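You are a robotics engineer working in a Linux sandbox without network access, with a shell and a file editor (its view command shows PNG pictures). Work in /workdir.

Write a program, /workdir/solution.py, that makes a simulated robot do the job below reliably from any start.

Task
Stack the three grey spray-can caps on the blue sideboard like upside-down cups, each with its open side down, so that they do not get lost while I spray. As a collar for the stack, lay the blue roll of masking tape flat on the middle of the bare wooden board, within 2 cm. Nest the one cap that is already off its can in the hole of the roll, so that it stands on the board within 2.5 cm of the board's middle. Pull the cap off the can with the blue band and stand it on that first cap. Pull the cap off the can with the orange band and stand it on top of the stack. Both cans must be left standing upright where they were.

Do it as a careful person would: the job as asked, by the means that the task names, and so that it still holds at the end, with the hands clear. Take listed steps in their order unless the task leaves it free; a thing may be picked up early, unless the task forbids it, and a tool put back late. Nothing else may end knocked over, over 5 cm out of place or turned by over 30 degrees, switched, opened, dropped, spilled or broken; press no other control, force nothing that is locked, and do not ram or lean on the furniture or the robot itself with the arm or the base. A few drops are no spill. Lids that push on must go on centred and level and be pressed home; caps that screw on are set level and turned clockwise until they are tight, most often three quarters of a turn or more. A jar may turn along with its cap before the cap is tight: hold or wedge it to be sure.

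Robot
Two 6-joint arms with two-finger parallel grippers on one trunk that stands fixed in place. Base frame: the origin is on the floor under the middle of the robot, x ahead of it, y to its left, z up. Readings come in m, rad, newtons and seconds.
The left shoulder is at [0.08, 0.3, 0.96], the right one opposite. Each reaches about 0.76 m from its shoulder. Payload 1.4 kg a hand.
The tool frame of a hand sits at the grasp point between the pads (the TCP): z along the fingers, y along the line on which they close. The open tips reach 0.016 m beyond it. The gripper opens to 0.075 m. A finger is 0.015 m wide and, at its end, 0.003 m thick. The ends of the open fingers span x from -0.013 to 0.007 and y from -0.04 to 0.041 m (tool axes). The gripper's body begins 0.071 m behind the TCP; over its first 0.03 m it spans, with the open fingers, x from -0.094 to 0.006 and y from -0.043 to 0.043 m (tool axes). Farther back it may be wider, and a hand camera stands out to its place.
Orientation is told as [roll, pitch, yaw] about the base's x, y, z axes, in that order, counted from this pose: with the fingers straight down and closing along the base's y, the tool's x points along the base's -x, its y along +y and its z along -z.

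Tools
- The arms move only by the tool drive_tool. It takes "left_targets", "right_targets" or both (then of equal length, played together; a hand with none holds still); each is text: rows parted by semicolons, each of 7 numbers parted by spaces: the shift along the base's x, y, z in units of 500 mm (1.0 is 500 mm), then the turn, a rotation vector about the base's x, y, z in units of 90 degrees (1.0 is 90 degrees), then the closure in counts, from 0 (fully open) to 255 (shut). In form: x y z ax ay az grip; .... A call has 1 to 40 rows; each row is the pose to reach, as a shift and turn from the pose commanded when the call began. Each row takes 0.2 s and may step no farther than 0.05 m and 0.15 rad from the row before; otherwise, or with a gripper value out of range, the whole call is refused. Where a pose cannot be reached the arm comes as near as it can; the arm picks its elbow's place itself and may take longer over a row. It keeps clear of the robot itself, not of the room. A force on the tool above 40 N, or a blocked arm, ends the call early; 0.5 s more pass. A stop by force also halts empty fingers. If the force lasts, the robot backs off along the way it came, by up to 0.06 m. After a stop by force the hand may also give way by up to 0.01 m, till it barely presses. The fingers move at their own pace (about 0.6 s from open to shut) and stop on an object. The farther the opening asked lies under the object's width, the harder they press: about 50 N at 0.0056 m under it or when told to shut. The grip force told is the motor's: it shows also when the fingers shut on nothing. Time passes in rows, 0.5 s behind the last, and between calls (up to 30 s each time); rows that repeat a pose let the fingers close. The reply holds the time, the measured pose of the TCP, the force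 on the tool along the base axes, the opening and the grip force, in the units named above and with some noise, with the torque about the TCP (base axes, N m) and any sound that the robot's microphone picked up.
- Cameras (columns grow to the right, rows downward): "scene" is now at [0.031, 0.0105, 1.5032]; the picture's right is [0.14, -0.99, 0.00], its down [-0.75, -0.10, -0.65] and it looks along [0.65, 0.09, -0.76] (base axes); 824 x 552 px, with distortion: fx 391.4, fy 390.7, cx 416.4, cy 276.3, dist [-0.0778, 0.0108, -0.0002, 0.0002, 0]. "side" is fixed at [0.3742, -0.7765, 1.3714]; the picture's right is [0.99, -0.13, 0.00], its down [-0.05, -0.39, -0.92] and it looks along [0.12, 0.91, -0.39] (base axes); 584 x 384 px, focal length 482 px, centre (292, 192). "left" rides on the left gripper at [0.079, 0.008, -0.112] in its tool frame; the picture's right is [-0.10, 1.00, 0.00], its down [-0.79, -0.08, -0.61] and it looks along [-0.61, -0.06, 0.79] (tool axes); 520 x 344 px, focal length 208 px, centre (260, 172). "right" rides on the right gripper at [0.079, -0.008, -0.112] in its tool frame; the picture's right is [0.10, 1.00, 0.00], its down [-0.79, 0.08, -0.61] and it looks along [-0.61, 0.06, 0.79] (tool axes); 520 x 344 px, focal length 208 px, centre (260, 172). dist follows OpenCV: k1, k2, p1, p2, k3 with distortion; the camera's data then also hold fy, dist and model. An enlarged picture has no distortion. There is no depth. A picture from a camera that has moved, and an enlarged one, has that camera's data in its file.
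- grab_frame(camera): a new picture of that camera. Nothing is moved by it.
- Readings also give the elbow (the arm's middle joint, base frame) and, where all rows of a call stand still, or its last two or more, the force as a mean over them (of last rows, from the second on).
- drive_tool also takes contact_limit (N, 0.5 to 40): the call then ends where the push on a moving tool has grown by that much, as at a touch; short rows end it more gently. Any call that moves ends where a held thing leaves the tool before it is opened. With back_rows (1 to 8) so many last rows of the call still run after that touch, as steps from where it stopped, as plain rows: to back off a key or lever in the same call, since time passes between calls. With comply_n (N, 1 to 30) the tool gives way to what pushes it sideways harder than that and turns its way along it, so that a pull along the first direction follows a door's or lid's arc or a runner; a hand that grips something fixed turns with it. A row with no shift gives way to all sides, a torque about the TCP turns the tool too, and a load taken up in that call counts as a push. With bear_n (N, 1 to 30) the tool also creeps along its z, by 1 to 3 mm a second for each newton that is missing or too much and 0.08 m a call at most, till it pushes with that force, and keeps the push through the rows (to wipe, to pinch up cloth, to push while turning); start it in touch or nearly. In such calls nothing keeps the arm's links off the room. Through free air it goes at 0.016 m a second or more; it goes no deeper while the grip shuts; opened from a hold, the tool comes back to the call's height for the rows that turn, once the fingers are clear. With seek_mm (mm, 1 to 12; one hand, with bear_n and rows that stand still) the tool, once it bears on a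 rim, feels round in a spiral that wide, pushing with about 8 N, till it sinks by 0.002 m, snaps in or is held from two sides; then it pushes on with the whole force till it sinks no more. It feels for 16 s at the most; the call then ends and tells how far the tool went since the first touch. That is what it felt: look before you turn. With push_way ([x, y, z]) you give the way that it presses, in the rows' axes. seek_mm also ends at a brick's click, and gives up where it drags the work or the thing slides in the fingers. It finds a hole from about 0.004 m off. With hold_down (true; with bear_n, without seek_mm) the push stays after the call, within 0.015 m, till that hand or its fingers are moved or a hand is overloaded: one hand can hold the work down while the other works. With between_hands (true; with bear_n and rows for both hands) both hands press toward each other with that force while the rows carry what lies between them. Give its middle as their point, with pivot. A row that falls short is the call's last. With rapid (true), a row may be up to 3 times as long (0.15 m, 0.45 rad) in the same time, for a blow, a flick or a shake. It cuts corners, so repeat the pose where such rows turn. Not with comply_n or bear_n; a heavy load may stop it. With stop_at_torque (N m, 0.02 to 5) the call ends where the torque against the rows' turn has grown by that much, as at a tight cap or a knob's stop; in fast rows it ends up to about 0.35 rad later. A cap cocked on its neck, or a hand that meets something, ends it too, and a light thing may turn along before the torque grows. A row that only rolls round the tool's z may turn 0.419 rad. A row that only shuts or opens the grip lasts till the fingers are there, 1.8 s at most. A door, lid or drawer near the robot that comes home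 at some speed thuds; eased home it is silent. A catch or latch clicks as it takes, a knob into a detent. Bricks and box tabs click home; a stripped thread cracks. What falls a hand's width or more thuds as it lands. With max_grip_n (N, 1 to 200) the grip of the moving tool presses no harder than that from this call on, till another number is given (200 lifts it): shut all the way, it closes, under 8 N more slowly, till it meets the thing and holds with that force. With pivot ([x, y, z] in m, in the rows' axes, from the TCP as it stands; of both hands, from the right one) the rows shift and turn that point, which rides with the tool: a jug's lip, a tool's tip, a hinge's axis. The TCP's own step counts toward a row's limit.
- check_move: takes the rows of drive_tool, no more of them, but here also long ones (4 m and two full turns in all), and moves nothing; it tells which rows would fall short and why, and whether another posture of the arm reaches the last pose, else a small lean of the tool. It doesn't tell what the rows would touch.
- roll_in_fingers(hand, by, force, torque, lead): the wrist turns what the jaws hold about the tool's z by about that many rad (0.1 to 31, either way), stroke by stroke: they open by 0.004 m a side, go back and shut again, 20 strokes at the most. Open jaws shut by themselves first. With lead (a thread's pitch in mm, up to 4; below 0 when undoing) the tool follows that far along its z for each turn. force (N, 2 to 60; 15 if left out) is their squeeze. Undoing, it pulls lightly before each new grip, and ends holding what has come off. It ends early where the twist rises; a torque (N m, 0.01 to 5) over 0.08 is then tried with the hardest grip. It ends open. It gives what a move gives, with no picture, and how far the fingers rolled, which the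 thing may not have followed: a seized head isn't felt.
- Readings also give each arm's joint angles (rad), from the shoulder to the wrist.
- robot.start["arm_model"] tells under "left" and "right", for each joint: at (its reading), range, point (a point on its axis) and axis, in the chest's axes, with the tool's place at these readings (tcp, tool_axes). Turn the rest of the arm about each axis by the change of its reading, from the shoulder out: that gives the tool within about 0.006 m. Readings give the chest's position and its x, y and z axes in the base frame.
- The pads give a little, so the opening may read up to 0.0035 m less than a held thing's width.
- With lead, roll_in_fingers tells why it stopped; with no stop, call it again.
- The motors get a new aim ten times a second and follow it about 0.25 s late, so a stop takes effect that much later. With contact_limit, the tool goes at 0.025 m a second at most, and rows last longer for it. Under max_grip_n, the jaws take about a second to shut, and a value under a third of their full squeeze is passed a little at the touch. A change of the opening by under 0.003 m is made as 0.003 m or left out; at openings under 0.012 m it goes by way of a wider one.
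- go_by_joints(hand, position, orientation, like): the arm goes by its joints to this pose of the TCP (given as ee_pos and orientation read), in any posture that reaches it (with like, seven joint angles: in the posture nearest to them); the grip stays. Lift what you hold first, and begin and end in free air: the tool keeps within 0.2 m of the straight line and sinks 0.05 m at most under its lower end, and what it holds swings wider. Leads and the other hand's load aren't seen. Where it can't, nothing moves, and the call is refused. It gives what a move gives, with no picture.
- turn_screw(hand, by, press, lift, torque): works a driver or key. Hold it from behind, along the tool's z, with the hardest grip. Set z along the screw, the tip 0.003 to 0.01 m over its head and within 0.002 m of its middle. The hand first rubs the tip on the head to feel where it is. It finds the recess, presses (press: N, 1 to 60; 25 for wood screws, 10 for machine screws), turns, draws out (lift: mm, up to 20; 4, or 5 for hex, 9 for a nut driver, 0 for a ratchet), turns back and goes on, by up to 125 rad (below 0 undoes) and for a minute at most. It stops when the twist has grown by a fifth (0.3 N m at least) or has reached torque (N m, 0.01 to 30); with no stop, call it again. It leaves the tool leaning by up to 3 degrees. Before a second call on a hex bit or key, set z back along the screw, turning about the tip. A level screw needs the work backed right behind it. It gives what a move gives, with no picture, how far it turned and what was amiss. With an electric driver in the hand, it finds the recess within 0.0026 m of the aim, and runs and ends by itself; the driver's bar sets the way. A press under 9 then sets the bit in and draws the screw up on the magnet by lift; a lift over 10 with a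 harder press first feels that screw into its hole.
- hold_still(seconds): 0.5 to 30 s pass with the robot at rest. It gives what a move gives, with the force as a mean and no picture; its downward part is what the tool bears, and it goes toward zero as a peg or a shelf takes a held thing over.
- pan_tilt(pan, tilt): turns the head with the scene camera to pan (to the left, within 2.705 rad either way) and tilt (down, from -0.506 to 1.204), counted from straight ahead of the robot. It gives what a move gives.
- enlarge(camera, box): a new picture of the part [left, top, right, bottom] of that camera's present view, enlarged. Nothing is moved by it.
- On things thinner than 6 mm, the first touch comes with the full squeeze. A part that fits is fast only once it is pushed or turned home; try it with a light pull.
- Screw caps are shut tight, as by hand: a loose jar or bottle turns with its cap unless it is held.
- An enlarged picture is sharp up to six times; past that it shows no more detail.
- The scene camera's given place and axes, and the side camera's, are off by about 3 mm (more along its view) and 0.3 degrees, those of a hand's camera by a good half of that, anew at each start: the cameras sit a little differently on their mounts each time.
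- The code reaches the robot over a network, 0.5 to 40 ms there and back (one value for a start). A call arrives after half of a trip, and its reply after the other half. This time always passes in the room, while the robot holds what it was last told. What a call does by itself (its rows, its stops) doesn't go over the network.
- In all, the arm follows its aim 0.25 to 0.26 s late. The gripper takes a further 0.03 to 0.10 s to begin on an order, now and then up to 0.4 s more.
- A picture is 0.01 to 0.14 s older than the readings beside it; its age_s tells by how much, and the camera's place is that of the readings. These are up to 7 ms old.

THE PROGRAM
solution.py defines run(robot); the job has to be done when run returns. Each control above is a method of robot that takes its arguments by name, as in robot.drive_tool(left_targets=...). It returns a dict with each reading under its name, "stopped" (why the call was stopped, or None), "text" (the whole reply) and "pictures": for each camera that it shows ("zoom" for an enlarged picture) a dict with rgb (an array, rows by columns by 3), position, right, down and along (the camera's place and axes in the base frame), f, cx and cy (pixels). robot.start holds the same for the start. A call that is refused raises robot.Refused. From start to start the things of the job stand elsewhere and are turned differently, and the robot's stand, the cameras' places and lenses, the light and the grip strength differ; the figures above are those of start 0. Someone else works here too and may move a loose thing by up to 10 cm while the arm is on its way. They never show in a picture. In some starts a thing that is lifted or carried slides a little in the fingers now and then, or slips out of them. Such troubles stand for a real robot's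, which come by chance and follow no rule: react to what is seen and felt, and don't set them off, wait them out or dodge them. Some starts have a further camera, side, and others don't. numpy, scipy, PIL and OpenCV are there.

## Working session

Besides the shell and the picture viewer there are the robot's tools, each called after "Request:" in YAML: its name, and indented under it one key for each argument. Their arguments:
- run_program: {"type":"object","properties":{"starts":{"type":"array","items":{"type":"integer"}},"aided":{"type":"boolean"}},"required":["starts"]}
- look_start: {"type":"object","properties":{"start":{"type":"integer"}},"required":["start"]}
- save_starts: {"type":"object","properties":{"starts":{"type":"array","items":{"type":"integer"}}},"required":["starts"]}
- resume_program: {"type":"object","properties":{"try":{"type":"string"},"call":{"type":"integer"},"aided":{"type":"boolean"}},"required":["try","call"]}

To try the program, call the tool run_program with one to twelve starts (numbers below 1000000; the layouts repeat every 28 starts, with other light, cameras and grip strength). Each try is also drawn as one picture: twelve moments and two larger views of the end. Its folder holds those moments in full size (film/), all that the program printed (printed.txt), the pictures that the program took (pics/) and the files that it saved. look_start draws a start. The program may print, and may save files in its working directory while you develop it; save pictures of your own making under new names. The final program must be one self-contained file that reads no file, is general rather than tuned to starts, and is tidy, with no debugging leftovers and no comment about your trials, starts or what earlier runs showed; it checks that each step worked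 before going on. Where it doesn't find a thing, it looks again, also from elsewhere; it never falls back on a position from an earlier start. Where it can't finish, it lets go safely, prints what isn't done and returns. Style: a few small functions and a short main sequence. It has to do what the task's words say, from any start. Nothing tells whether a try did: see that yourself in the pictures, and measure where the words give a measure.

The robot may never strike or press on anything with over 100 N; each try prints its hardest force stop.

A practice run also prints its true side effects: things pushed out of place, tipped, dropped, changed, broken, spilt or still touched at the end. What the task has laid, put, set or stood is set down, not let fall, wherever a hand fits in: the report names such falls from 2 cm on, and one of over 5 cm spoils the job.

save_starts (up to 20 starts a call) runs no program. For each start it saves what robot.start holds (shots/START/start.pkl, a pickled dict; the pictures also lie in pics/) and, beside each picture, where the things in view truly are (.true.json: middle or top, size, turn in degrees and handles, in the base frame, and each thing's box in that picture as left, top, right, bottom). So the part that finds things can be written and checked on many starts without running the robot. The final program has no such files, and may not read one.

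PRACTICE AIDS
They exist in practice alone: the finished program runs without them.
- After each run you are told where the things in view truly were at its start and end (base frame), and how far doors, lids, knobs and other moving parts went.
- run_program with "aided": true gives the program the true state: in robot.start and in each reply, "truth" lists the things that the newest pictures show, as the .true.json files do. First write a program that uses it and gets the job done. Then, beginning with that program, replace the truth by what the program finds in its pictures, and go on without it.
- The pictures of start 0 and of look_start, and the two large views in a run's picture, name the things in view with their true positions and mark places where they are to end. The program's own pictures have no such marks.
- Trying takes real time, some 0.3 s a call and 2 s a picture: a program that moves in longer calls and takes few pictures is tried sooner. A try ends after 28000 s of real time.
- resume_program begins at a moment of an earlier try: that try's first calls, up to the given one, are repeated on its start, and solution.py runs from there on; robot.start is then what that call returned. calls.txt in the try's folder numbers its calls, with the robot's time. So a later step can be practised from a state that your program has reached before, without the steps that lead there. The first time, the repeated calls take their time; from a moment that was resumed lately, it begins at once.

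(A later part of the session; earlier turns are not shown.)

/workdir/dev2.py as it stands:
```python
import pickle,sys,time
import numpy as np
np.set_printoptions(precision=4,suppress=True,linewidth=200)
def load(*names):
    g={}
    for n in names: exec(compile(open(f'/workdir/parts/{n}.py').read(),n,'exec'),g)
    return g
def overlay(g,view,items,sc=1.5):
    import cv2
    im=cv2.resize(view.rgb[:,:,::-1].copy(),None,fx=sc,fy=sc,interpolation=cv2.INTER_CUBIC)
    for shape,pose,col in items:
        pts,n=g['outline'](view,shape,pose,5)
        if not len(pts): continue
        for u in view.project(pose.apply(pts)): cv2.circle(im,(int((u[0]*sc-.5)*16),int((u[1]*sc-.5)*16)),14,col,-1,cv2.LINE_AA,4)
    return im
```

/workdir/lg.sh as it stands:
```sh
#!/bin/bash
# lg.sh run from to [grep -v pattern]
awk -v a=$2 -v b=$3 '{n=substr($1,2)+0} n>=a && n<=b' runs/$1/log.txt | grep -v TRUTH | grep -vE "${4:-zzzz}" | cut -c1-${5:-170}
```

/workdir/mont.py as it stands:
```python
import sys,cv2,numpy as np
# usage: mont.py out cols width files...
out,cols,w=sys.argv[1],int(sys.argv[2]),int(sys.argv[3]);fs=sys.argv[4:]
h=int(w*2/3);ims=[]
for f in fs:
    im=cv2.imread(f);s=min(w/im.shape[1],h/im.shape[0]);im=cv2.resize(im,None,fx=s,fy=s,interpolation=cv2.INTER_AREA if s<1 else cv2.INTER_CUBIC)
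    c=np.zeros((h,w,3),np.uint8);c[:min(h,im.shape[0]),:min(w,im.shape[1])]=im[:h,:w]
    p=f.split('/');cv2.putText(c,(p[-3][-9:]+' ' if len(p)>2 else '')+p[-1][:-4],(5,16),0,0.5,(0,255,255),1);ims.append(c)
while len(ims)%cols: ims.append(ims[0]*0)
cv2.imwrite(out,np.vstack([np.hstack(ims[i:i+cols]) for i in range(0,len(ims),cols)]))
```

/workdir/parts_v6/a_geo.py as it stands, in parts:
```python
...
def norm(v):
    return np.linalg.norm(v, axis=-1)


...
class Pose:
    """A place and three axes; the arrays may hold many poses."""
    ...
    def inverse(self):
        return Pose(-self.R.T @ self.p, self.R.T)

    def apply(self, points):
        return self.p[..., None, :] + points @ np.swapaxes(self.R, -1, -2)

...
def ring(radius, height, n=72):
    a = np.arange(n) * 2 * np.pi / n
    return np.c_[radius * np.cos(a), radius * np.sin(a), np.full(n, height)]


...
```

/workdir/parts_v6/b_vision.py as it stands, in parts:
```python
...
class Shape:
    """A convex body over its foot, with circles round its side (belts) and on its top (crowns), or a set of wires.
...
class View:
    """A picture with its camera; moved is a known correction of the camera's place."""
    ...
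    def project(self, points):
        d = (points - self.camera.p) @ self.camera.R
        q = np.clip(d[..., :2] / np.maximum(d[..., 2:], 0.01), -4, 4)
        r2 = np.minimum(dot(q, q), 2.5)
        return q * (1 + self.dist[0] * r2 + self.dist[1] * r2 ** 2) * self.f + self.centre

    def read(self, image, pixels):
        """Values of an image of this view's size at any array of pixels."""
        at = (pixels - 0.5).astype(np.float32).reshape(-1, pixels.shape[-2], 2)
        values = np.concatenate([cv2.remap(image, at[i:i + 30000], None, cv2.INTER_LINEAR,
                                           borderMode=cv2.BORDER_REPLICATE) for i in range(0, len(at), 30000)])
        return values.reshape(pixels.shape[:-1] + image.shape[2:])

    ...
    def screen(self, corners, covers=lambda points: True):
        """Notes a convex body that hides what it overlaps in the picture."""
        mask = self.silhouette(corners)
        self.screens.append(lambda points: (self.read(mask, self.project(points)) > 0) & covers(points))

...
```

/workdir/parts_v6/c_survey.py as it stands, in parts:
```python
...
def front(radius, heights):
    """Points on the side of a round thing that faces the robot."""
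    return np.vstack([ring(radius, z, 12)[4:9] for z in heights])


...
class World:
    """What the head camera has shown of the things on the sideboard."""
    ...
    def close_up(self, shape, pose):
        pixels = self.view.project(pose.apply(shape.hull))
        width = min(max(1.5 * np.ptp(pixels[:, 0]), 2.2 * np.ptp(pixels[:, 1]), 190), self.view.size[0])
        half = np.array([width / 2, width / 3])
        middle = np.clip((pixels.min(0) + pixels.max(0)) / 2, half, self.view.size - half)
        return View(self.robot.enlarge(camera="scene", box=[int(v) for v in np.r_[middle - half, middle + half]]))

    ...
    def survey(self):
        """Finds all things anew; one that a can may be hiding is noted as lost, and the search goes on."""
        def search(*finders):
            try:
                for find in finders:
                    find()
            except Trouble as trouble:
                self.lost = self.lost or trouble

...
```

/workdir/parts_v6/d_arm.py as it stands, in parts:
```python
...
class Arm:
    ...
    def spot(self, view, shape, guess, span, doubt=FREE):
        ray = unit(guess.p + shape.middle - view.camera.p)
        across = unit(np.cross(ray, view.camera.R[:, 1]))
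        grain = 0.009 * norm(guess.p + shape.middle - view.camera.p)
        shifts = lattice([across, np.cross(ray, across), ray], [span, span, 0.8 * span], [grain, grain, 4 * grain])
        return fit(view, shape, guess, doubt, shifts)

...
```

Request:
resume_program:
  try: "043_start402"
  call: 540
  aided: true

```text
start 402: the program ran to its end; ended at 720 s after 3 calls; force stops 0; side effects: spray paint was pushed out of place; picture: runs/048_start402/film.png
truly, at the start (base frame, m): masking tape middle [0.475, 0.014, 0.812], turned -90.0 degrees; bare sample board middle [0.699, -0.035, 0.809], turned 73.0 degrees; lid middle [0.46, -0.093, 0.826], turned 90.0 degrees; spray can middle [0.417, 0.182, 0.889], turned 137.0 degrees; lid middle [0.417, 0.182, 0.973], turned 137.0 degrees; spray can middle [0.412, -0.185, 0.889], turned 65.0 degrees; lid middle [0.412, -0.185, 0.973], turned 65.0 degrees; dial middle [0.47, 0.387, 0.848], turned to 0.0 degrees (shut 0.0, open 355.0); kitchen timer middle [0.47, 0.387, 0.817], turned 90.0 degrees; kitchen scale middle [0.66, 0.337, 0.809], turned 90.0 degrees; top sideboard drawer middle [0.524, -0.25, 0.63], slid to 0.0 (shut 0.0, open 0.308); hand vacuum middle [0.57, -0.621, 0.876], turned 100.0 degrees; kitchen scale tare button middle [0.746, 0.392, 0.819], slid to -0.0 (shut 0.0, open 0.002)
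truly, at the end (base frame, m): masking tape middle [0.694, -0.028, 0.83], turned -66.0 degrees; bare sample board middle [0.699, -0.035, 0.809], turned 73.0 degrees; lid middle [0.693, -0.028, 0.844], turned 82.0 degrees; spray can middle [0.417, 0.18, 0.889], turned 137.0 degrees; lid middle [0.694, -0.025, 0.895], turned -22.0 degrees; spray can middle [0.504, -0.33, 0.889], turned -27.0 degrees; lid middle [0.6, 0.001, 0.826], turned 174.0 degrees; hand vacuum power button middle [0.556, -0.542, 0.952], slid to -0.0 (shut 0.0, open 0.002); kitchen scale middle [0.66, 0.337, 0.809], turned 90.0 degrees; hand vacuum middle [0.57, -0.621, 0.876], turned 100.0 degrees; dial middle [0.47, 0.387, 0.848], turned to 0.0 degrees (shut 0.0, open 355.0); kitchen scale tare button middle [0.746, 0.392, 0.819], slid to -0.0 (shut 0.0, open 0.002); kitchen timer middle [0.47, 0.387, 0.817], turned 90.0 degrees; top sideboard drawer middle [0.524, -0.25, 0.63], slid to 0.0 (shut 0.0, open 0.308)
truly, parts that move: dial turns from 0 (shut) to 355 (open) degrees: 0 at the start, 0 to 0 on the way, 0 at the end; top sideboard drawer slides from 0 (shut) to 308 (open) mm: 0 at the start, 0 to 0 on the way, 0 at the end; kitchen scale tare button slides from 0 (shut) to 2 (open) mm: -0 at the start, -0 to -0 on the way, -0 at the end; hand vacuum power button slides from 0 (shut) to 2 (open) mm: -0 at the start, -0 to -0 on the way, -0 at the end
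{'left_ee_pos': [0.6232, 0.0095, 0.9633], 'left_orientation': [-0.768, -1.417, 0.312], 'left_ft_force': [6.8, -3.1, -1.7], 'left_wrist_torque': [0.08, 0.1, -0.02], 'left_opening': 0.0749, 'left_grasp_force': 0.1, 'left_joint angles': [0.471, 0.675, 0.0, 1.689, -0.684, 1.581, 0.108], 'left_elbow': [0.2251, 0.216, 1.1659]}
left [('maskin', [0.694, -0.028, 0.83], 0), ('lid', [0.693, -0.028, 0.844], 0), ('lid', [0.694, -0.025, 0.895], 0), ('lid', [0.6, 0.001, 0.826], 180)]
scene [('maskin', [0.694, -0.028, 0.83], 0), ('lid', [0.693, -0.028, 0.844], 0), ('lid', [0.694, -0.025, 0.895], 0), ('lid', [0.6, 0.001, 0.826], 180)]
```

```bash
cd /workdir; grep -n "> stack_cap\|> let_go" runs/044_start402/log.txt | tail -12; n=$(grep "> stack_cap" runs/044_start402/log.txt | tail -1 | awk '{print substr($1,2)}'); ./lg.sh 044_start402 $n $((n+50)) | head -120; cat runs/045_start402/pics/*left.json | tail -1
```

```text
155:#86 129s > let_go right
271:#159 198s > let_go right
324:#190 236s > stack_cap right
364:#210 252s > let_go right
564:#318 398s > let_go left
573:#321 408s > stack_cap right
617:#344 427s > let_go right
816:#446 584s > let_go right
825:#449 594s > stack_cap left
873:#472 615s > let_go left
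970:#525 681s > let_go right
#449 594s     T ('lid', [0.491, 0.128, 1.049], 1)
#449 594s     d r [ 0.2984 -0.4206  1.0752] yt [-27.1  60.2] lead [2. 0. 4.] [0.1 0.  0.6] F [0.7, 2.9, -5.5] 0.0749
#449 594s > stack_cap left
#449 594s   route l [0.622 0.01  0.984] [-27.  75.] n 14 cost 0.4 0.4 0.0 cpu 2.9
#450 601s     T ('lid', [0.617, 0.006, 0.973], 0)
#450 601s     d l [0.6173 0.009  0.9844] yt [-27.3  74.4] lead [ 5.  0. -1.] [-0.2 -0.8 -0.2] F [-9.9, 4.4, 0.0] 0.0647
#451 601s     T ('lid', [0.617, 0.006, 0.974], 0)
#451 601s   fit held hand [0.6211 0.0063 0.9502] d [ 0.   0.  -0.4] tilt 0.7 q 0.92
#452 601s   fit pile hand [ 0.6982 -0.0322  0.8711] d [ 5.1 -4.3  1.9] tilt 1.1 q 1.00
#452 601s   corr l [ 6.  0. -7.] [-0.2 -0.9  0.6]
#453 603s     T ('lid', [0.698, -0.032, 0.974], 1)
#453 603s     d l [ 0.6925 -0.0272  0.9848] yt [-27.5  76.9] lead [ 2.  2. -6.] [ 0.1  0.1 -0.1] F [-7.5, 4.0, -1.0] 0.0647
#454 604s     T ('lid', [0.697, -0.031, 0.971], 0)
#454 604s     d l [ 0.691  -0.0257  0.9812] yt [-27.5  76.1] lead [  0.   3. -10.] [ 0.3  0.8 -0. ] F [-9.1, 4.2, 0.1] 0.0647
#455 605s     T ('lid', [0.697, -0.031, 0.97], 0)
#455 605s     d l [ 0.6908 -0.0254  0.9806] yt [-27.5  75.9] lead [ -2.   3. -13.] [0.3 1.4 0.1] F [1.6, -1.8, 0.3] 0.0647
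#456 605s     T ('lid', [0.695, -0.03, 0.963], 1)
#456 605s     d l [ 0.6884 -0.0252  0.9746] yt [-27.5  74.9] lead [-3.  2. -9.] [0.2 1.  0.1] F [4.7, -2.7, 0.8] 0.0647
#456 605s   settle l [ 0.688 -0.025  0.977] yt [-27.  76.] calls 4 miss [ 0.1 -0.3 -2.8] lead [-3.  2. -9.] slack 23
#457 605s     T ('lid', [0.695, -0.03, 0.964], 1)
#457 605s   fit held hand [ 0.6923 -0.0275  0.94  ] d [-0.3  0.3 -0.4] tilt 0.1 q 0.90
#458 605s   fit pile hand [ 0.6919 -0.0296  0.8707] d [-1.3 -1.7  1.5] tilt 2.2 q 0.94
#459 606s     T ('lid', [0.69, -0.027, 0.948], 3)
#459 606s     d l [ 0.6892 -0.0233  0.9587] yt [-27.5  71.1] lead [-2. -0.  2.] [-0.3  0.   0.1] F [10.6, -5.7, 0.3] 0.0647
#460 607s     T ('lid', [0.69, -0.029, 0.948], 2)
#460 607s     d l [ 0.6876 -0.0272  0.9588] yt [-27.6  71.3] lead [-0. -1. 10.] [-0.8 -1.1  0.2] F [4.6, -1.5, -1.0] 0.0647
#461 608s     T ('lid', [0.691, -0.029, 0.954], 1)
#461 608s     d l [ 0.6888 -0.0266  0.964 ] yt [-27.4  72.7] lead [ 1. -0. 15.] [-0.8 -1.3  0.2] F [0.9, 0.3, -1.3] 0.0647
#462 609s     T ('lid', [0.692, -0.03, 0.958], 0)
#462 609s     d l [ 0.6907 -0.0256  0.9681] yt [-27.4  73.4] lead [-0. -0. 14.] [-0.5 -1.3  0.1] F [-1.8, 0.9, -2.4] 0.0647
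#463 610s     T ('lid', [0.691, -0.029, 0.957], 1)
#463 610s     d l [ 0.6892 -0.026   0.9666] yt [-27.4  73.2] lead [-0.  0. 13.] [-0.5 -1.2  0.1] F [0.4, -0.5, -1.7] 0.0647
#463 610s   settle l [ 0.689 -0.026  0.967] yt [-27.  75.] calls 5 miss [-0.2 -0.3 -0.3] lead [-0.  0. 13.] slack 30
#464 610s   fit held hand [ 0.6921 -0.0282  0.9323] d [-0.1 -0.5  0.3] tilt 0.0 q 0.89
#465 610s   fit pile hand [ 0.6938 -0.031   0.8709] d [ 0.6 -3.2  1.7] tilt 1.0 q 0.97
#466 611s     T ('lid', [0.691, -0.029, 0.955], 0)
#466 611s     d l [ 0.6893 -0.0243  0.9636] yt [-27.3  72.9] lead [ 1. -1. 11.] [-0.6 -0.9  0. ] F [8.1, -3.6, -1.3] 0.0647
#467 611s     T ('lid', [0.692, -0.03, 0.956], 1)
#467 611s     d l [ 0.6896 -0.0254  0.9638] yt [-27.4  73.5] lead [ 1. -2.  5.] [-0.5 -0.4 -0.1] F [7.2, -2.6, -0.1] 0.0647
#468 612s     T ('lid', [0.692, -0.03, 0.955], 1)
#468 612s     d l [ 0.6901 -0.0253  0.9628] yt [-27.4  73.6] lead [ 0. -2.  1.] [-0.4 -0.1 -0.2] F [-7.5, 4.4, -1.7] 0.0647
#469 613s     T ('lid', [0.691, -0.029, 0.951], 1)
#469 613s     d l [ 0.6889 -0.0248  0.9593] yt [-27.4  73.5] lead [ 1. -2. -1.] [-0.3  0.2 -0.2] F [4.1, -1.8, 0.9] 0.0647
#470 614s     T ('lid', [0.691, -0.03, 0.952], 1)
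#470 614s     d l [ 0.6892 -0.0252  0.9592] yt [-27.7  73.6] lead [ 1. -2. -5.] [-0.4  0.3  0.1] F [0.4, 0.2, 1.7] 0.0647
#471 614s     T ('lid', [0.691, -0.031, 0.951], 1)
#471 614s     d l [ 0.6894 -0.025   0.9579] yt [-27.5  73.8] lead [  1.  -2. -10.] [-0.   0.4  0.1] F [-1.4, -0.4, 1.1] 0.0647
#472 615s     T ('lid', [0.691, -0.031, 0.947], 1)
#472 615s     d l [ 0.6893 -0.027   0.9548] yt [-27.5  73.8] lead [  1.  -1. -11.] [0.2 0.4 0.3] F [4.0, -2.3, 2.4] 0.0647
#472 615s   down l calls 7 miss [-0.3 -1.8  0.1] lead [  1.  -1. -11.] F [4.0, -2.3, 2.4]
#472 615s > let_go left
#473 616s     T ('lid', [0.692, -0.031, 0.947], 0)
#473 616s     d l [ 0.6898 -0.0268  0.9541] yt [-27.2  73.8] lead [  1.  -1. -10.] [ 0.1  0.5 -0.1] F [-4.2, 2.5, 1.0] 0.0749
#473 616s   grip l (0.075,) -> 0.0749 0.1
#474 619s     d l [0.6272 0.0036 0.9673] yt [-27.3  72.7] lead [-2. -0.  8.] [-0.5 -1.   0.1] F [8.2, -2.4, -0.9] 0.0749
#474 619s > park left
#474 619s   route l [0.3  0.42 1.08] [27. 60.] n 27 cost 0.1 0.1 0.0 cpu 1.7
#475 627s     d l [0.301  0.4235 1.0766] yt [26.7 59.9] lead [-1. -4.  3.] [-0.1 -0.2 -0.3] F [0.2, -2.0, -3.8] 0.0749
#475 627s > park right
#478 628s   fit BOARD scene [ 0.7005 -0.0319  0.799 ] d [ 1. -0. -1.] tilt 0.0 q 0.95
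#479 628s   fit TAPE scene [ 0.6899 -0.0251  0.8198] d [-0.1 -0.1  1.8] tilt 0.0 q 0.99
#480 628s   fit CAP_TOP scene [ 0.6905 -0.0259  0.8182] d [-1.2 -0.7  0.2] tilt 0.0 q 0.51
#480 628s   fit CAP_TOP scene [ 0.6896 -0.0277  0.8691] d [-2.1 -2.5 -0.1] tilt 0.0 q 0.54
#480 628s   fit CAP_TOP scene [ 0.6942 -0.029   0.9196] d [ 2.5 -3.8 -0.8] tilt 0.0 q 1.00
#481 628s   fit CAN_BODY scene [ 0.5128 -0.3372  0.7999] d [  7.8 -12.2  -0.1] tilt 0.0 q 0.75
#481 628s   fit CAP scene [ 0.4877 -0.3212  0.9468] d [-25.   16.   -0.6] tilt 0.0 q 0.38
#482 628s   fit CAN_BODY scene [0.4166 0.1843 0.7999] d [ 1.6  4.3 -0.1] tilt 0.0 q 0.91
#482 628s   fit CAP scene [0.4138 0.1825 0.9472] d [-2.8 -1.7 -0.2] tilt 0.0 q 0.28
#482 628s SURVEY board [ 0.6996 -0.0319] tape [ 0.6917 -0.0252  0.818 ] stack [array([ 0.6932, -0.029 ,  0.818 ]), array([ 0.6932, -0.029 ,  0.8692]), array([ 0.6932, -0.
#482 628s > move_can orange
#482 628s > shut_on right
#482 628s   route r [ 0.455 -0.289  0.93 ] [-40.  82.] n 13 cost 0.0 0.0 0.0 cpu 2.0
#483 637s     d r [ 0.4563 -0.2913  0.9314] yt [-39.4  81.8] lead [-1.  2. -1.] [-0.5  0.1 -0.2] F [-2.5, -1.8, 2.5] 0.0749
#484 637s   fit BARE_TOP hand [ 0.5111 -0.3284  0.7956] d [-1.6  8.8 -4.4] tilt 0.0 q 0.92
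#484 637s   corr r [-5. -6.  6.] [-0. -0.  0.]
#485 639s     d r [ 0.4777 -0.3105  0.913 ] yt [-39.9  82.3] lead [4. 2. 2.] [ 0.2 -0.1 -0.1] F [-5.0, -0.8, 2.3] 0.0749
#486 640s     d r [ 0.4823 -0.3105  0.9162] yt [-39.9  82.5] lead [3. 1. 0.] [0.1 0.  0. ] F [-2.3, 1.2, 3.1] 0.0749
#487 640s     d r [ 0.4823 -0.3113  0.9151] yt [-40.   82.4] lead [3. 0. 0.] [0.1 0.2 0.1] F [-2.3, 0.9, 1.9] 0.0749
#487 640s   settle r [ 0.482 -0.312  0.915] yt [-40.  82.] calls 3 miss [0.4 0.4 0.1] lead [3. 0. 0.] slack 56
#488 640s   fit BARE_TOP hand [ 0.5137 -0.34    0.8015] d [ 0.9 -2.8  1.5] tilt 0.0 q 0.91
#489 641s     d r [ 0.4821 -0.3107  0.9135] yt [-40.1  82.2] lead [ 2. -0.  2.] [-0.   0.1  0.2] F [-2.0, 0.5, -0.5] 0.0749
#490 642s     d r [ 0.4818 -0.3113  0.9127] yt [-40.1  82.1] lead [ 3. -1.  6.] [ 0.  -0.3  0.3] F [2.2, 2.0, -3.5] 0.0749
#491 643s     d r [ 0.4826 -0.311   0.9185] yt [-39.8  82.5] lead [ 2. -1.  3.] [ 0.1 -0.2  0.1] F [1.4, 0.9, 1.4] 0.0749
#492 644s     d r [ 0.4832 -0.3122  0.9181] yt [-39.8  82.4] lead [ 1. -1.  0.] [0.  0.2 0.1] F [-0.6, 0.0, 0.3] 0.0749
#493 644s     d r [ 0.4827 -0.3123  0.9167] yt [-39.8  82.2] lead [-1. -0. -4.] [0.  0.7 0.3] F [-1.2, -0.1, 1.1] 0.0749
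#494 645s     d r [ 0.4811 -0.3111  0.914 ] yt [-39.5  81.8] lead [-1.  0. -4.] [0.  0.6 0.3] F [0.2, 0.5, 1.9] 0.0749
#494 645s   settle r [ 0.482 -0.312  0.915] yt [-40.  82.] calls 6 miss [-0.8  0.6 -1. ] lead [-1.  0. -4.] slack 57
#495 645s   fit BARE_TOP hand [ 0.5136 -0.3365  0.8007] d [0.9 0.7 0.7] tilt 0.0 q 0.98
#496 646s     d r [ 0.509  -0.3359  0.9071] yt [-39.6  81.4] lead [ 3. -0. -1.] [-0.  -0.3  0.2] F [-3.1, 0.1, 1.9] 0.0749
#497 647s     d r [ 0.5133 -0.3374  0.9086] yt [-39.6  81.9] lead [ 2. -0.  1.] [ 0.2 -0.3  0.1] F [-3.5, 0.3, 1.7] 0.0749
#498 648s     d r [ 0.5132 -0.3372  0.9087] yt [-39.7  81.9] lead [ 2. -0.  2.] [ 0.1 -0.4  0.1] F [-1.9, -0.1, 0.9] 0.0749
#498 648s   settle r [ 0.513 -0.337  0.91 ] yt [-40.  82.] calls 3 miss [ 0.5 -0.  -1.3] lead [ 2. -0.  2.] slack 55
#499 650s     T ('spray ', [0.503, -0.33, 0.889], 0)
#499 650s     d r [ 0.513  -0.3375  0.9088] yt [-39.8  81.9] lead [2. 0. 2.] [ 0.2 -0.5  0.2] F [-1.5, -0.2, -0.4] 0.0647
#499 650s   grip r (0.058, 200) -> 0.0647 53.7
#499 650s > carry_can right orange
{"position": [0.5772, 0.029, 0.9054], "right": [0.4396, 0.8982, -0.0057], "down": [-0.4078, 0.2051, 0.8897], "along": [0.8003, -0.3889, 0.4564], "f": 207.5, "cx": 260.0, "cy": 172.0, "age_s": 0.108}{"position": [0.5772, 0.029, 0.9054], "right": [0.4396, 0.8982, -0.0057], "down": [-0.4078, 0.2051, 0.8897], "along": [0.8003, -0.3889, 0.4564], "f": 207.5, "cx": 260.0, "cy": 172.0, "age_s": 0.125}
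```

```bash
cd /workdir; python3 mont.py /tmp/pk.png 2 700 $(ls runs/045_start402/pics/*left.png | tail -1) $(ls runs/046_start402/pics/*left.png | tail -1) $(ls runs/045_start402/pics/*zoom.png | tail -1) $(ls runs/046_start402/pics/*zoom.png | tail -1); ls -d runs/*/log.txt | tr '\n' ' '
```

```text
runs/012_start0/log.txt runs/013_start0/log.txt runs/014_start0/log.txt runs/014_start10/log.txt runs/014_start15/log.txt runs/014_start5/log.txt runs/015_start0/log.txt runs/016_start0/log.txt runs/017_start0/log.txt runs/017_start1/log.txt runs/017_start2/log.txt runs/018_start0/log.txt runs/018_start1/log.txt runs/018_start2/log.txt runs/020_start0/log.txt runs/020_start1/log.txt runs/020_start10/log.txt runs/020_start2/log.txt runs/021_start2/log.txt runs/022_start0/log.txt runs/022_start1/log.txt runs/022_start2/log.txt runs/022_start3/log.txt runs/023_start0/log.txt runs/023_start1/log.txt runs/023_start3/log.txt runs/024_start0/log.txt runs/024_start3/log.txt runs/024_start4/log.txt runs/024_start5/log.txt runs/024_start6/log.txt runs/024_start7/log.txt runs/025_start10/log.txt runs/025_start11/log.txt runs/025_start12/log.txt runs/025_start13/log.txt runs/025_start14/log.txt runs/025_start15/log.txt runs/025_start16/log.txt runs/025_start17/log.txt runs/025_start8/log.txt runs/025_start9/log.txt runs/029_start10/log.txt runs/029_start14/log.txt runs/029_start15/log.txt runs/029_start16/log.txt runs/029_start5/log.txt runs/029_start9/log.txt runs/030_start14/log.txt runs/031_start15/log.txt runs/031_start9/log.txt runs/032_start9/log.txt runs/033_start10/log.txt runs/033_start14/log.txt runs/033_start15/log.txt runs/033_start26/log.txt runs/033_start27/log.txt runs/033_start5/log.txt runs/035_start12/log.txt runs/035_start15/log.txt runs/035_start26/log.txt runs/035_start27/log.txt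 runs/035_start5/log.txt runs/035_start9/log.txt runs/036_start143/log.txt runs/036_start145/log.txt runs/036_start146/log.txt runs/036_start147/log.txt runs/036_start148/log.txt runs/036_start150/log.txt runs/036_start153/log.txt runs/036_start154/log.txt runs/036_start156/log.txt runs/036_start159/log.txt runs/036_start162/log.txt runs/036_start164/log.txt runs/038_start200/log.txt runs/038_start220/log.txt runs/040_start214/log.txt runs/041_start214/log.txt runs/041_start220/log.txt runs/041_start229/log.txt runs/041_start230/log.txt runs/041_start234/log.txt runs/041_start237/log.txt runs/041_start248/log.txt runs/041_start257/log.txt runs/044_start402/log.txt 
```

View /tmp/pk.png

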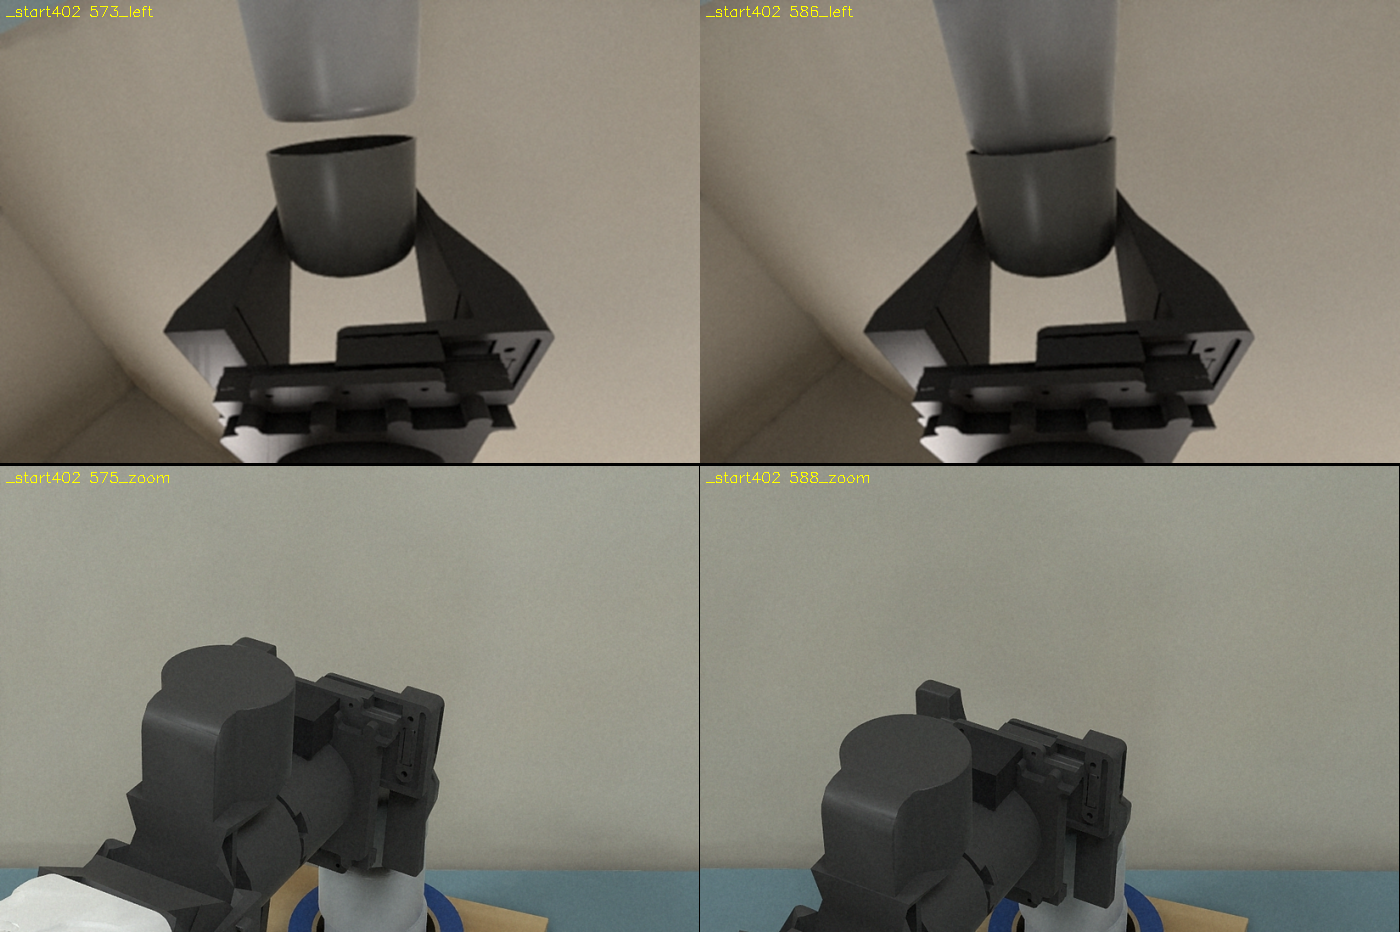

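```bash
cd /workdir; cat > t33.py <<'E'
import json,cv2,numpy as np,sys
from dev2 import *
g=load('a_geo','b_vision','c_survey','d_arm','e_plan','f_job');globals().update(g)
d='runs/043_start402/pics/'
def V(n):
    p=json.load(open(d+n+'.json'));p['rgb']=cv2.imread(d+n+'.png')[:,:,::-1].copy();return View({'pictures':{'x':p}})
def lean(P): 
    o=np.array([.89,-.45,0]);return np.degrees([P.R[:,2]@o,P.R[:,2]@np.cross(UP,o)]).round(1)
sq=Shape(CAP.hull)
base=Shape(CAP.hull,collar=np.array([0.001,-0.004,-0.0512]))
pile=Pose([0.695,-0.028,0.872]);ims=[]
held=None
for a,b in [(521,522),(529,530),(534,535),(539,540),(547,548),(555,556),(567,568)]:
    v=V('%d_left'%a)
    if held is None: guess=Pose(v.camera.p+np.array([.89,-.45,0])*0.125+[0,0,0.028])
    else: guess=v.camera*held
    h,q=Arm.spot(None,v,sq,guess,0.02);held=v.camera.inverse()*h
    v=V('%d_left'%b);v.screen(h.apply(CAP.hull));g0=pile
    pile,m=Arm.spot(None,v,base,pile,0.025 if a==521 else 0.012)
    print(b,'held',h.p,lean(h),round(q,2),'pile',pile.p,lean(pile),round(m,2),'camtilt',np.degrees(np.arcsin(v.camera.R[2,2])).round(1))
    ims.append(overlay(g,v,[(base,g0,(0,0,255)),(base,pile,(0,255,0)),(sq,h,(0,255,255))],1.5)[:330,150:620])
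ims.append(ims[0]*0)
cv2.imwrite('/tmp/chain.png',np.vstack([np.hstack(ims[:4]),np.hstack(ims[4:])]))
E
python3 t33.py
```

```text
522 held [0.6197 0.0082 0.9376] [2.2 4.9] 0.92 pile [ 0.6939 -0.0311  0.8587] [1.6 4.9] 1.0 camtilt 21.2
530 held [ 0.6961 -0.0294  0.9318] [2.5 5.1] 0.92 pile [ 0.6917 -0.0351  0.863 ] [0.2 4.5] 1.0 camtilt 20.7
535 held [ 0.6944 -0.0305  0.9263] [2.3 4.5] 0.92 pile [ 0.6903 -0.0377  0.8639] [0.4 5.2] 0.99 camtilt 20.9
540 held [ 0.694  -0.0329  0.9268] [1.7 5.7] 0.9 pile [ 0.6917 -0.0351  0.8637] [-0.3  5.3] 0.95 camtilt 21.5
548 held [ 0.6952 -0.0298  0.927 ] [0.6 5.6] 0.91 pile [ 0.6926 -0.0366  0.8636] [-2.4  5.4] 0.99 camtilt 22.6
556 held [ 0.6918 -0.0303  0.9263] [-0.3  5.4] 0.92 pile [ 0.6928 -0.0388  0.8645] [-5.   5.5] 0.95 camtilt 23.5
568 held [ 0.6914 -0.0312  0.9278] [-3.9  5.6] 0.94 pile [ 0.697  -0.0396  0.8651] [-10.3   5.5] 0.72 camtilt 27.1
```

View /tmp/chain.png

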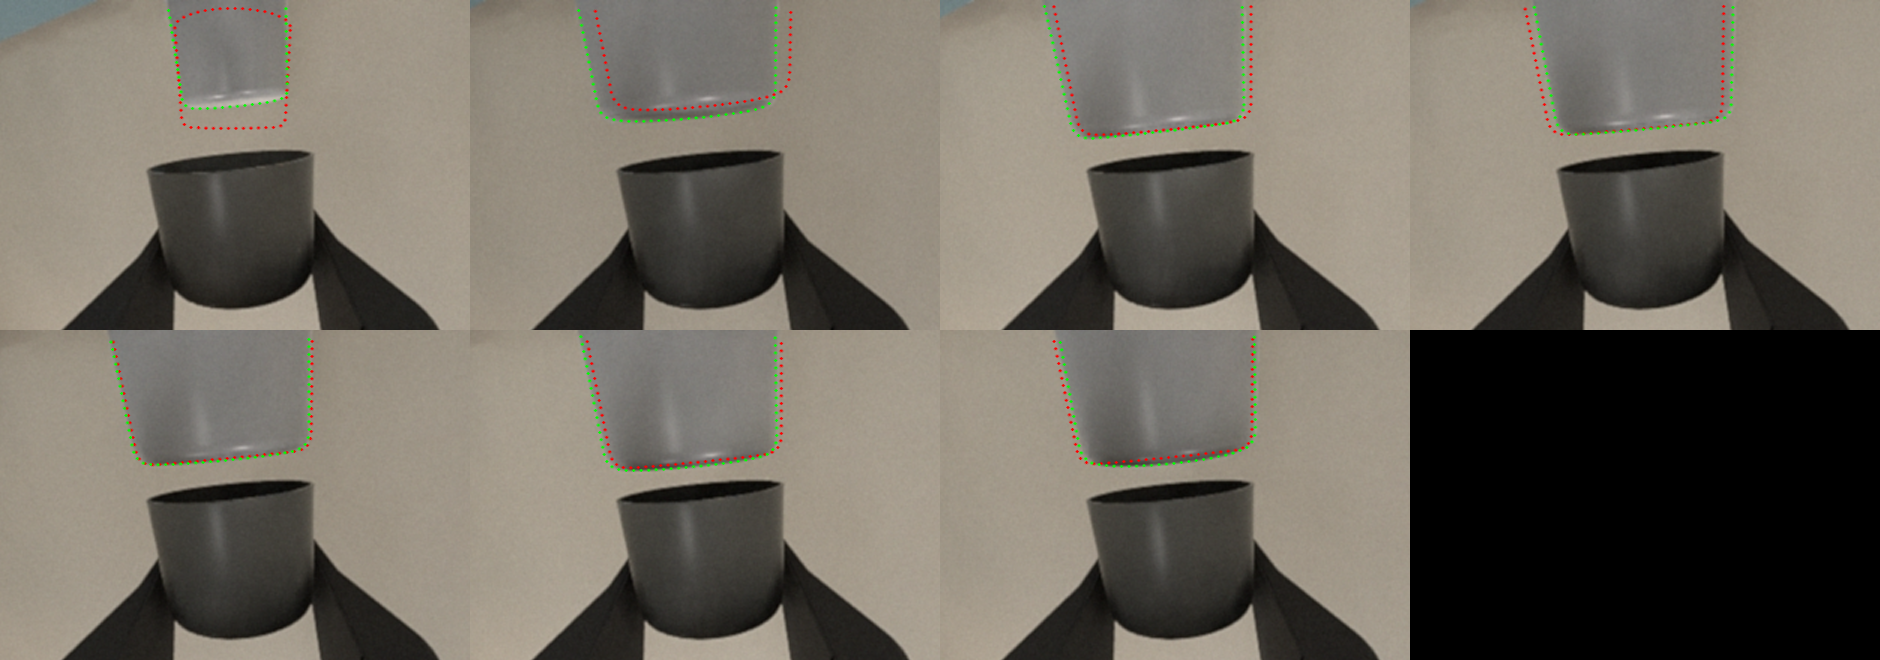

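```bash
cd /workdir; cat > t34.py <<'E'
import glob,re,sys
for f in sorted(sum([glob.glob('runs/%s_*/log.txt'%r) for r in sys.argv[1:]],[])):
    L=open(f).read().split('\n');on=False
    for l in L:
        if '> stack_cap' in l: on=True;out=[];tilt=None;kind='';pos=None;ty=''
        if not on: continue
        m=re.findall(r"\('lid', \[([-\d., ]+)\], (\d+)\)",l)
        if m and '    T ' in l: tilt=int(m[-1][1]);pos=m[-1][0]
        if 'fit pile' in l or 'fit TAPE hand' in l:
            kind='pile' if 'pile' in l else 'tape';out.append('%s(%s)'%(tilt,re.search(r'tilt ([\d.]+)',l)[1]))
        if 'settle' in l: ty=re.search(r'yt \[(.*?)\]',l)[1].split()[-1]+' slack '+l.split()[-1]
        if '> let_go' in l or 'Setback' in l:
            on=False
            if kind=='pile': print(f[5:17],'tilt',ty,'|',' '.join(out),'| end',tilt,pos,'SETBACK'*('Setback' in l))
E
python3 t34.py 033 035 036 038 040 041 044
```

```text
033_start10/ tilt 74. slack 44 | 0(0.2) 0(0.5) 1(0.4) | end 1 0.706, -0.026, 0.895 
033_start10/ tilt 68. slack 3 | 1(0.9) 1(0.9) 0(1.1) 1(0.2) | end 1 0.708, -0.021, 0.947 
033_start14/ tilt 77. slack 56 | 0(0.7) 1(1.9) 1(1.3) 0(0.1) | end 1 0.649, 0.042, 0.895 
033_start14/ tilt 56. slack 39 | 1(0.8) 1(0.8) 1(0.2) 1(1.2) 1(0.6) | end 1 0.651, 0.043, 0.947 
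033_start15/ tilt 57. slack 34 | 1(0.2) 1(0.7) 0(0.1) | end 0 0.691, 0.098, 0.895 
033_start15/ tilt 72. slack 73 | 3(0.8) 2(0.2) 2(1.5) 1(0.2) | end 1 0.692, 0.1, 0.947 
033_start26/ tilt 59. slack 84 | 0(0.7) 1(0.8) 1(0.3) 1(0.9) | end 0 0.658, -0.142, 0.897 
033_start26/ tilt 57. slack 59 | 0(1.6) 2(2.1) 1(1.1) | end 1 0.659, -0.14, 0.947 
033_start5/l tilt 76. slack 43 | 2(2.1) 3(1.5) 2(0.6) 2(0.3) | end 2 0.735, -0.073, 0.896 
033_start5/l tilt 67. slack 1 | 2(1.1) 1(0.8) 1(0.2) | end 0 0.736, -0.07, 0.946 SETBACK
033_start5/l tilt 68. slack 1 | 1(1.2) 1(0.6) 0(2.1) 1(0.9) | end 1 0.739, -0.071, 0.946 
035_start12/ tilt 59. slack 82 | 1(0.9) 1(1.1) 0(0.6) 0(0.4) | end 0 0.676, -0.144, 0.895 
035_start12/ tilt 57. slack 47 | 1(0.4) 1(0.8) 2(0.8) 2(0.2) 1(0.4) | end 2 0.68, -0.144, 0.947 
035_start15/ tilt 62. slack 48 | 1(0.8) 0(0.4) 1(0.4) | end 2 0.69, 0.102, 0.896 
035_start15/ tilt 69. slack 57 | 1(1.2) 2(2.0) 1(0.0) 0(1.5) 1(0.3) | end 1 0.692, 0.103, 0.947 
035_start26/ tilt 61. slack 93 | 0(0.0) 0(0.2) 0(0.3) | end 0 0.657, -0.145, 0.897 
035_start26/ tilt 57. slack 56 | 1(0.3) 1(1.0) 1(1.1) 1(0.2) | end 1 0.658, -0.144, 0.947 
035_start27/ tilt 56. slack 83 | 0(0.7) 0(0.7) 0(0.4) 1(0.9) 1(0.7) | end 2 0.661, 0.211, 0.896 
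035_start27/ tilt 57. slack 69 | 0(0.6) 1(1.4) 1(0.6) 0(3.7) 3(0.9) 3(1.0) | end 2 0.664, 0.21, 0.947 
035_start5/l tilt 76. slack 38 | 2(1.4) 3(0.9) 3(1.5) 3(0.9) 2(1.2) 2(0.4) 2(0.5) | end 3 0.743, -0.071, 0.896 
035_start5/l tilt 77. slack 33 | 4(1.4) 4(1.1) 5(1.7) 3(0.9) 2(0.6) | end 3 0.746, -0.07, 0.947 
035_start9/l tilt  | 3(0.0) 3(0.0) | end 3 0.553, -0.087, 0.912 SETBACK
035_start9/l tilt 57. slack 66 | 0(3.1) 3(2.8) 1(0.2) 1(0.1) | end 1 0.628, -0.057, 0.896 
035_start9/l tilt 65. slack 39 | 1(0.4) 1(1.0) 1(0.9) 1(0.6) 1(0.1) | end 2 0.628, -0.057, 0.948 
036_start143 tilt 69. slack 62 | 1(0.6) 1(0.8) 0(0.6) 0(0.1) 0(0.0) | end 0 0.647, 0.033, 0.895 
036_start143 tilt 66. slack 40 | 1(1.4) 1(0.8) 1(1.0) | end 2 0.649, 0.032, 0.947 
036_start145 tilt 75. slack 45 | 0(0.2) 1(0.8) 1(0.5) 1(0.2) | end 1 0.736, -0.076, 0.896 
036_start145 tilt 74. slack 30 | 1(2.1) 4(0.3) 5(2.5) 2(0.4) 2(0.2) 1(0.1) | end 2 0.739, -0.074, 0.947 
036_start146 tilt 78. slack 58 | 2(1.2) 2(1.0) 1(0.5) 1(0.1) 0(0.1) | end 1 0.693, 0.022, 0.896 
036_start146 tilt 65. slack 22 | 1(0.6) 1(1.7) 0(0.6) 1(1.5) 1(0.1) | end 0 0.695, 0.021, 0.947 
036_start147 tilt 65. slack 60 | 1(1.4) 2(0.5) 0(0.1) 0(0.1) | end 1 0.621, 0.08, 0.896 
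036_start147 tilt 53. slack 68 | 0(0.5) 1(0.7) 0(0.1) | end 1 0.621, 0.079, 0.947 
036_start148 tilt 56. slack 36 | 0(0.3) 1(0.7) 2(0.5) | end 2 0.685, 0.105, 0.896 
036_start148 tilt 61. slack 39 | 1(1.8) 2(1.6) 1(1.0) 0(0.3) | end 1 0.686, 0.104, 0.948 
036_start150 tilt 73. slack 38 | 0(0.5) 0(1.0) 1(0.7) | end 1 0.705, -0.031, 0.895 
036_start150 tilt 74. slack 1 | 2(0.5) 1(2.6) 4(1.6) 3(1.5) 3(1.3) 4(0.5) 3(2.0) | end 4 0.711, -0.035, 0.947 
036_start153 tilt 68. slack 35 | 1(0.3) 0(0.9) 1(0.2) | end 1 0.7, -0.04, 0.896 
036_start153 tilt 74. slack 12 | 1(0.9) 2(1.1) 0(0.6) | end 0 0.694, -0.042, 0.947 
036_start154 tilt 75. slack 47 | 0(0.5) 1(0.5) 1(0.1) | end 0 0.649, 0.046, 0.895 
036_start154 tilt 56. slack 45 | 0(0.5) 1(2.0) 0(0.4) 1(1.0) 1(0.9) | end 1 0.65, 0.042, 0.947 
036_start156 tilt 58. slack 57 | 1(0.3) 1(0.1) 0(0.0) | end 0 0.645, -0.022, 0.899 
036_start156 tilt 60. slack 43 | 0(0.9) 1(0.5) 0(0.5) | end 1 0.647, -0.023, 0.947 
036_start159 tilt 69. slack 41 | 1(0.7) 1(0.4) 1(0.2) 0(0.0) | end 1 0.677, 0.043, 0.897 
036_start159 tilt 64. slack 35 | 0(1.3) 1(2.2) 0(1.8) 1(0.1) | end 1 0.679, 0.043, 0.948 
036_start162 tilt 66. slack 117 | 1(1.3) 1(0.9) 0(0.2) | end 0 0.629, -0.103, 0.897 
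036_start162 tilt 77. slack 46 | 1(1.3) 1(0.6) 1(1.3) | end 2 0.63, -0.102, 0.948 
036_start164 tilt 74. slack 38 | 3(0.5) 1(0.2) 1(0.1) | end 2 0.707, -0.053, 0.897 
038_start200 tilt 67. slack 45 | 2(0.4) 3(0.6) 3(0.2) | end 3 0.659, 0.044, 0.897 
038_start200 tilt  | 6(0.2) | end 6 0.577, 0.051, 0.971 SETBACK
038_start200 tilt 62. slack 40 | 1(0.9) 1(0.9) 1(0.1) | end 1 0.659, 0.045, 0.948 
041_start214 tilt 73. slack 44 | 0(0.2) 1(0.4) 0(0.0) | end 1 0.657, 0.067, 0.896 
041_start214 tilt 60. slack 46 | 1(0.0) 0(0.4) 1(0.6) | end 1 0.657, 0.068, 0.947 
041_start220 tilt 69. slack 35 | 1(0.5) 1(0.9) 0(0.2) | end 1 0.691, -0.056, 0.897 
041_start220 tilt 76. slack 23 | 1(0.4) 0(0.9) 1(0.7) 2(0.8) 1(1.2) | end 3 0.692, -0.057, 0.948 
041_start229 tilt 64. slack 27 | 1(2.3) 1(2.6) 0(0.3) 0(0.3) | end 1 0.723, -0.077, 0.895 
041_start229 tilt 67. slack 23 | 3(0.9) 3(0.0) 3(0.6) 3(0.2) | end 1 0.724, -0.077, 0.947 
041_start230 tilt 76. slack 54 | 0(0.6) 0(0.5) 0(0.4) 0(0.1) | end 0 0.685, 0.03, 0.896 
041_start230 tilt 71. slack 51 | 1(1.2) 0(1.2) 0(0.1) 1(0.4) | end 1 0.686, 0.028, 0.948 
041_start234 tilt 68. slack 39 | 4(0.1) 1(0.3) 1(0.1) | end 2 0.694, -0.028, 0.896 
041_start234 tilt 75. slack 29 | 1(0.3) 1(0.5) 0(0.4) 1(0.7) | end 0 0.692, -0.026, 0.947 
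041_start237 tilt 69. slack 50 | 0(0.3) 1(0.4) 1(0.1) 1(0.0) | end 1 0.693, -0.043, 0.896 
041_start237 tilt 79. slack 14 | 1(1.2) 1(1.1) 1(0.6) 3(2.2) 3(0.3) | end 1 0.693, -0.043, 0.948 
041_start248 tilt 69. slack 32 | 0(0.2) 0(0.8) 0(0.2) 0(0.3) | end 1 0.693, -0.049, 0.896 
041_start248 tilt 77. slack 33 | 1(0.3) 1(1.8) 0(1.8) 2(4.1) 1(0.3) 1(0.2) 1(0.1) | end 2 0.694, -0.052, 0.948 
041_start257 tilt 72. slack 45 | 1(0.5) 1(1.6) 2(1.1) 2(0.2) | end 2 0.728, -0.077, 0.896 
041_start257 tilt 70. slack 22 | 2(1.4) 3(1.1) 2(1.2) 3(0.7) 3(0.5) | end 2 0.729, -0.076, 0.95 
044_start402 tilt 68. slack 40 | 0(0.4) 0(0.8) 1(0.2) 0(0.2) | end 0 0.692, -0.03, 0.895 
044_start402 tilt 75. slack 30 | 0(1.1) 1(2.2) 1(1.0) | end 1 0.691, -0.031, 0.947 
```

```bash
cd /workdir; for r in 033 035 036 038 040 041 044; do for f in runs/${r}_*/log.txt; do awk -v f=${f:5:12} '/> stack_cap/{on=1;k=""} on&&/fit pile/{k="pile"} on&&/fit TAPE hand/{k="tape"} on&&/ down /{print k,f,$0; on=0}' $f; done; done | python3 -c "
import sys,re,numpy as np
D={'pile':[],'tape':[]}
for l in sys.stdin:
    m=np.array(re.search(r'miss \[(.*?)\]',l)[1].split(),float);k=l.split()[0]
    if k in D:D[k].append([np.hypot(*m[:2]),m[2]])
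for k,v in D.items():
    v=np.array(v);print(k,len(v),'xy',np.sort(v[:,0]).round(1)[-14:],'z',np.sort(v[:,1])[[0,1,2,-5,-4,-3,-2,-1]])
"
cat > t35.py <<'E'
import json,cv2,numpy as np,sys,glob,pickle
from dev2 import *
from multiprocessing import Pool
cv2.setNumThreads(1)
g=load('a_geo','b_vision','c_survey','d_arm','e_plan','f_job');globals().update(g)
def pic(f):
    p=json.load(open(f[:-3]+'json'));p['rgb']=cv2.imread(f)[:,:,::-1].copy();return {'pictures':{'x':p}}
class Fake:
    def pan_tilt(s,**k):pass
    def grab_frame(s,**k):return s.scene
    def enlarge(s,camera,box):
        v=View(s.scene);c=(np.array(box[:2])+box[2:])/2
        def off(z):
            z=z['pictures']['x'];ax=np.array([z['right'],z['down'],z['along']]);h,w=z['rgb'].shape[:2]
            return norm(v.project(z['position']+np.array([(w/2-z['cx'])/z['f'],(h/2-z['cy'])/z['f'],1])@ax)-c)
        return min(s.zooms,key=off)
def job(d):
    z=sorted(glob.glob(d+'/pics/*.png'),key=lambda f:int(f.split('/')[-1].split('_')[0]));r=Fake();w=World(r);out=[]
    for i,f in enumerate(z):
        if 'scene' not in f or '/000_' in f: continue
        r.scene=pic(f);r.zooms=[]
        for h in z[i+1:]:
            if 'zoom' not in h:break
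            r.zooms.append(pic(h))
        try:w.survey()
        except Trouble:continue
        if w.lost: continue
        for kind,c in [('loose',c) for c in w.loose]+[('top%d'%len(w.stack),c) for c in w.stack[-1:]]:
            v=w.close_up(CAP,c)
            px=v.project(c.apply(CAP.hull));a,b=px.min(0).astype(int)-8,px.max(0).astype(int)+8
            L=lambda pts:v.read(v.lab,v.project(c.apply(pts)))[:,0]
            out.append(dict(run=d[5:],pic=f.split('/')[-1][:3],kind=kind,crop=v.rgb[max(a[1],0):b[1],max(a[0],0):b[0]],
                top=L(np.vstack([ring(r_,CAP_H,24) for r_ in(0.008,0.016,0.023)])),side=L(front(CAP_R,[0.03,0.035,0.04])),
                line=L(np.array([[x,0,CAP_H] for x in np.linspace(-.03,.03,21)]))))
    return out
if __name__=='__main__':
    with Pool(6) as p: R=sum(p.map(job,sorted(sum([glob.glob('runs/%s_*'%r) for r in sys.argv[1:]],[]))),[])
    pickle.dump(R,open('/tmp/capfeat.pkl','wb'));print(len(R))
E
nproc; time OMP_NUM_THREADS=1 OPENBLAS_NUM_THREADS=1 python3 t35.py 034 037 042 043
```

```text
pile 68 xy [1.5 1.5 1.5 1.5 1.5 1.8 1.8 1.8 2.  2.1 2.1 2.1 2.2 2.6] z [-1.5 -1.3 -1.1  1.8  1.9  2.   2.   4.7]
tape 35 xy [1.1 1.1 1.2 1.2 1.4 1.4 1.4 1.5 1.5 1.7 1.8 1.9 2.3 3.3] z [-1.7 -1.  -0.9  1.8  1.8  1.8  2.8  3.2]
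2
Still running in the background as job /tmp/bash_jobs.1000/d59f7f2a4e23 (pid 11795).
```

```bash
cat /tmp/bash_jobs.1000/d59f7f2a4e23/stdout /tmp/bash_jobs.1000/d59f7f2a4e23/stderr | tail; ps aux | grep t35 | head; free -m
```

```text
pile 68 xy [1.5 1.5 1.5 1.5 1.5 1.8 1.8 1.8 2.  2.1 2.1 2.1 2.2 2.6] z [-1.5 -1.3 -1.1  1.8  1.9  2.   2.   4.7]
tape 35 xy [1.1 1.1 1.2 1.2 1.4 1.4 1.4 1.5 1.5 1.7 1.8 1.9 2.3 3.3] z [-1.7 -1.  -0.9  1.8  1.8  1.8  2.8  3.2]
2
agent    12012  0.0  0.0   4320  2676 ?        S    23:53   0:00 grep t35
               total        used        free      shared  buff/cache   available
Mem:            3984        3967         108          13          65          17
Swap:              0           0           0
```

```bash
kill -- -$(cat /tmp/bash_jobs.1000/d59f7f2a4e23/pid); sleep 2; cd /workdir; sed -i 's/Pool(6)/Pool(2,maxtasksperchild=1)/; s/\[\]))),\[\])/[])),1),[])/' t35.py; sed -i 's/crop=v.rgb\[max(a\[1\],0):b\[1\],max(a\[0\],0):b\[0\]\]/crop=v.rgb[max(a[1],0):b[1],max(a[0],0):b[0]].copy()/' t35.py; tail -3 t35.py; time OMP_NUM_THREADS=1 OPENBLAS_NUM_THREADS=1 python3 t35.py 034 037 042 043
```

```text
if __name__=='__main__':
    with Pool(2,maxtasksperchild=1) as p: R=sum(p.map(job,sorted(sum([glob.glob('runs/%s_*'%r) for r in sys.argv[1:]],[])),1),[])
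    pickle.dump(R,open('/tmp/capfeat.pkl','wb'));print(len(R))
Still running in the background as job /tmp/bash_jobs.1000/d2c3ea62dfb4 (pid 12029).
```

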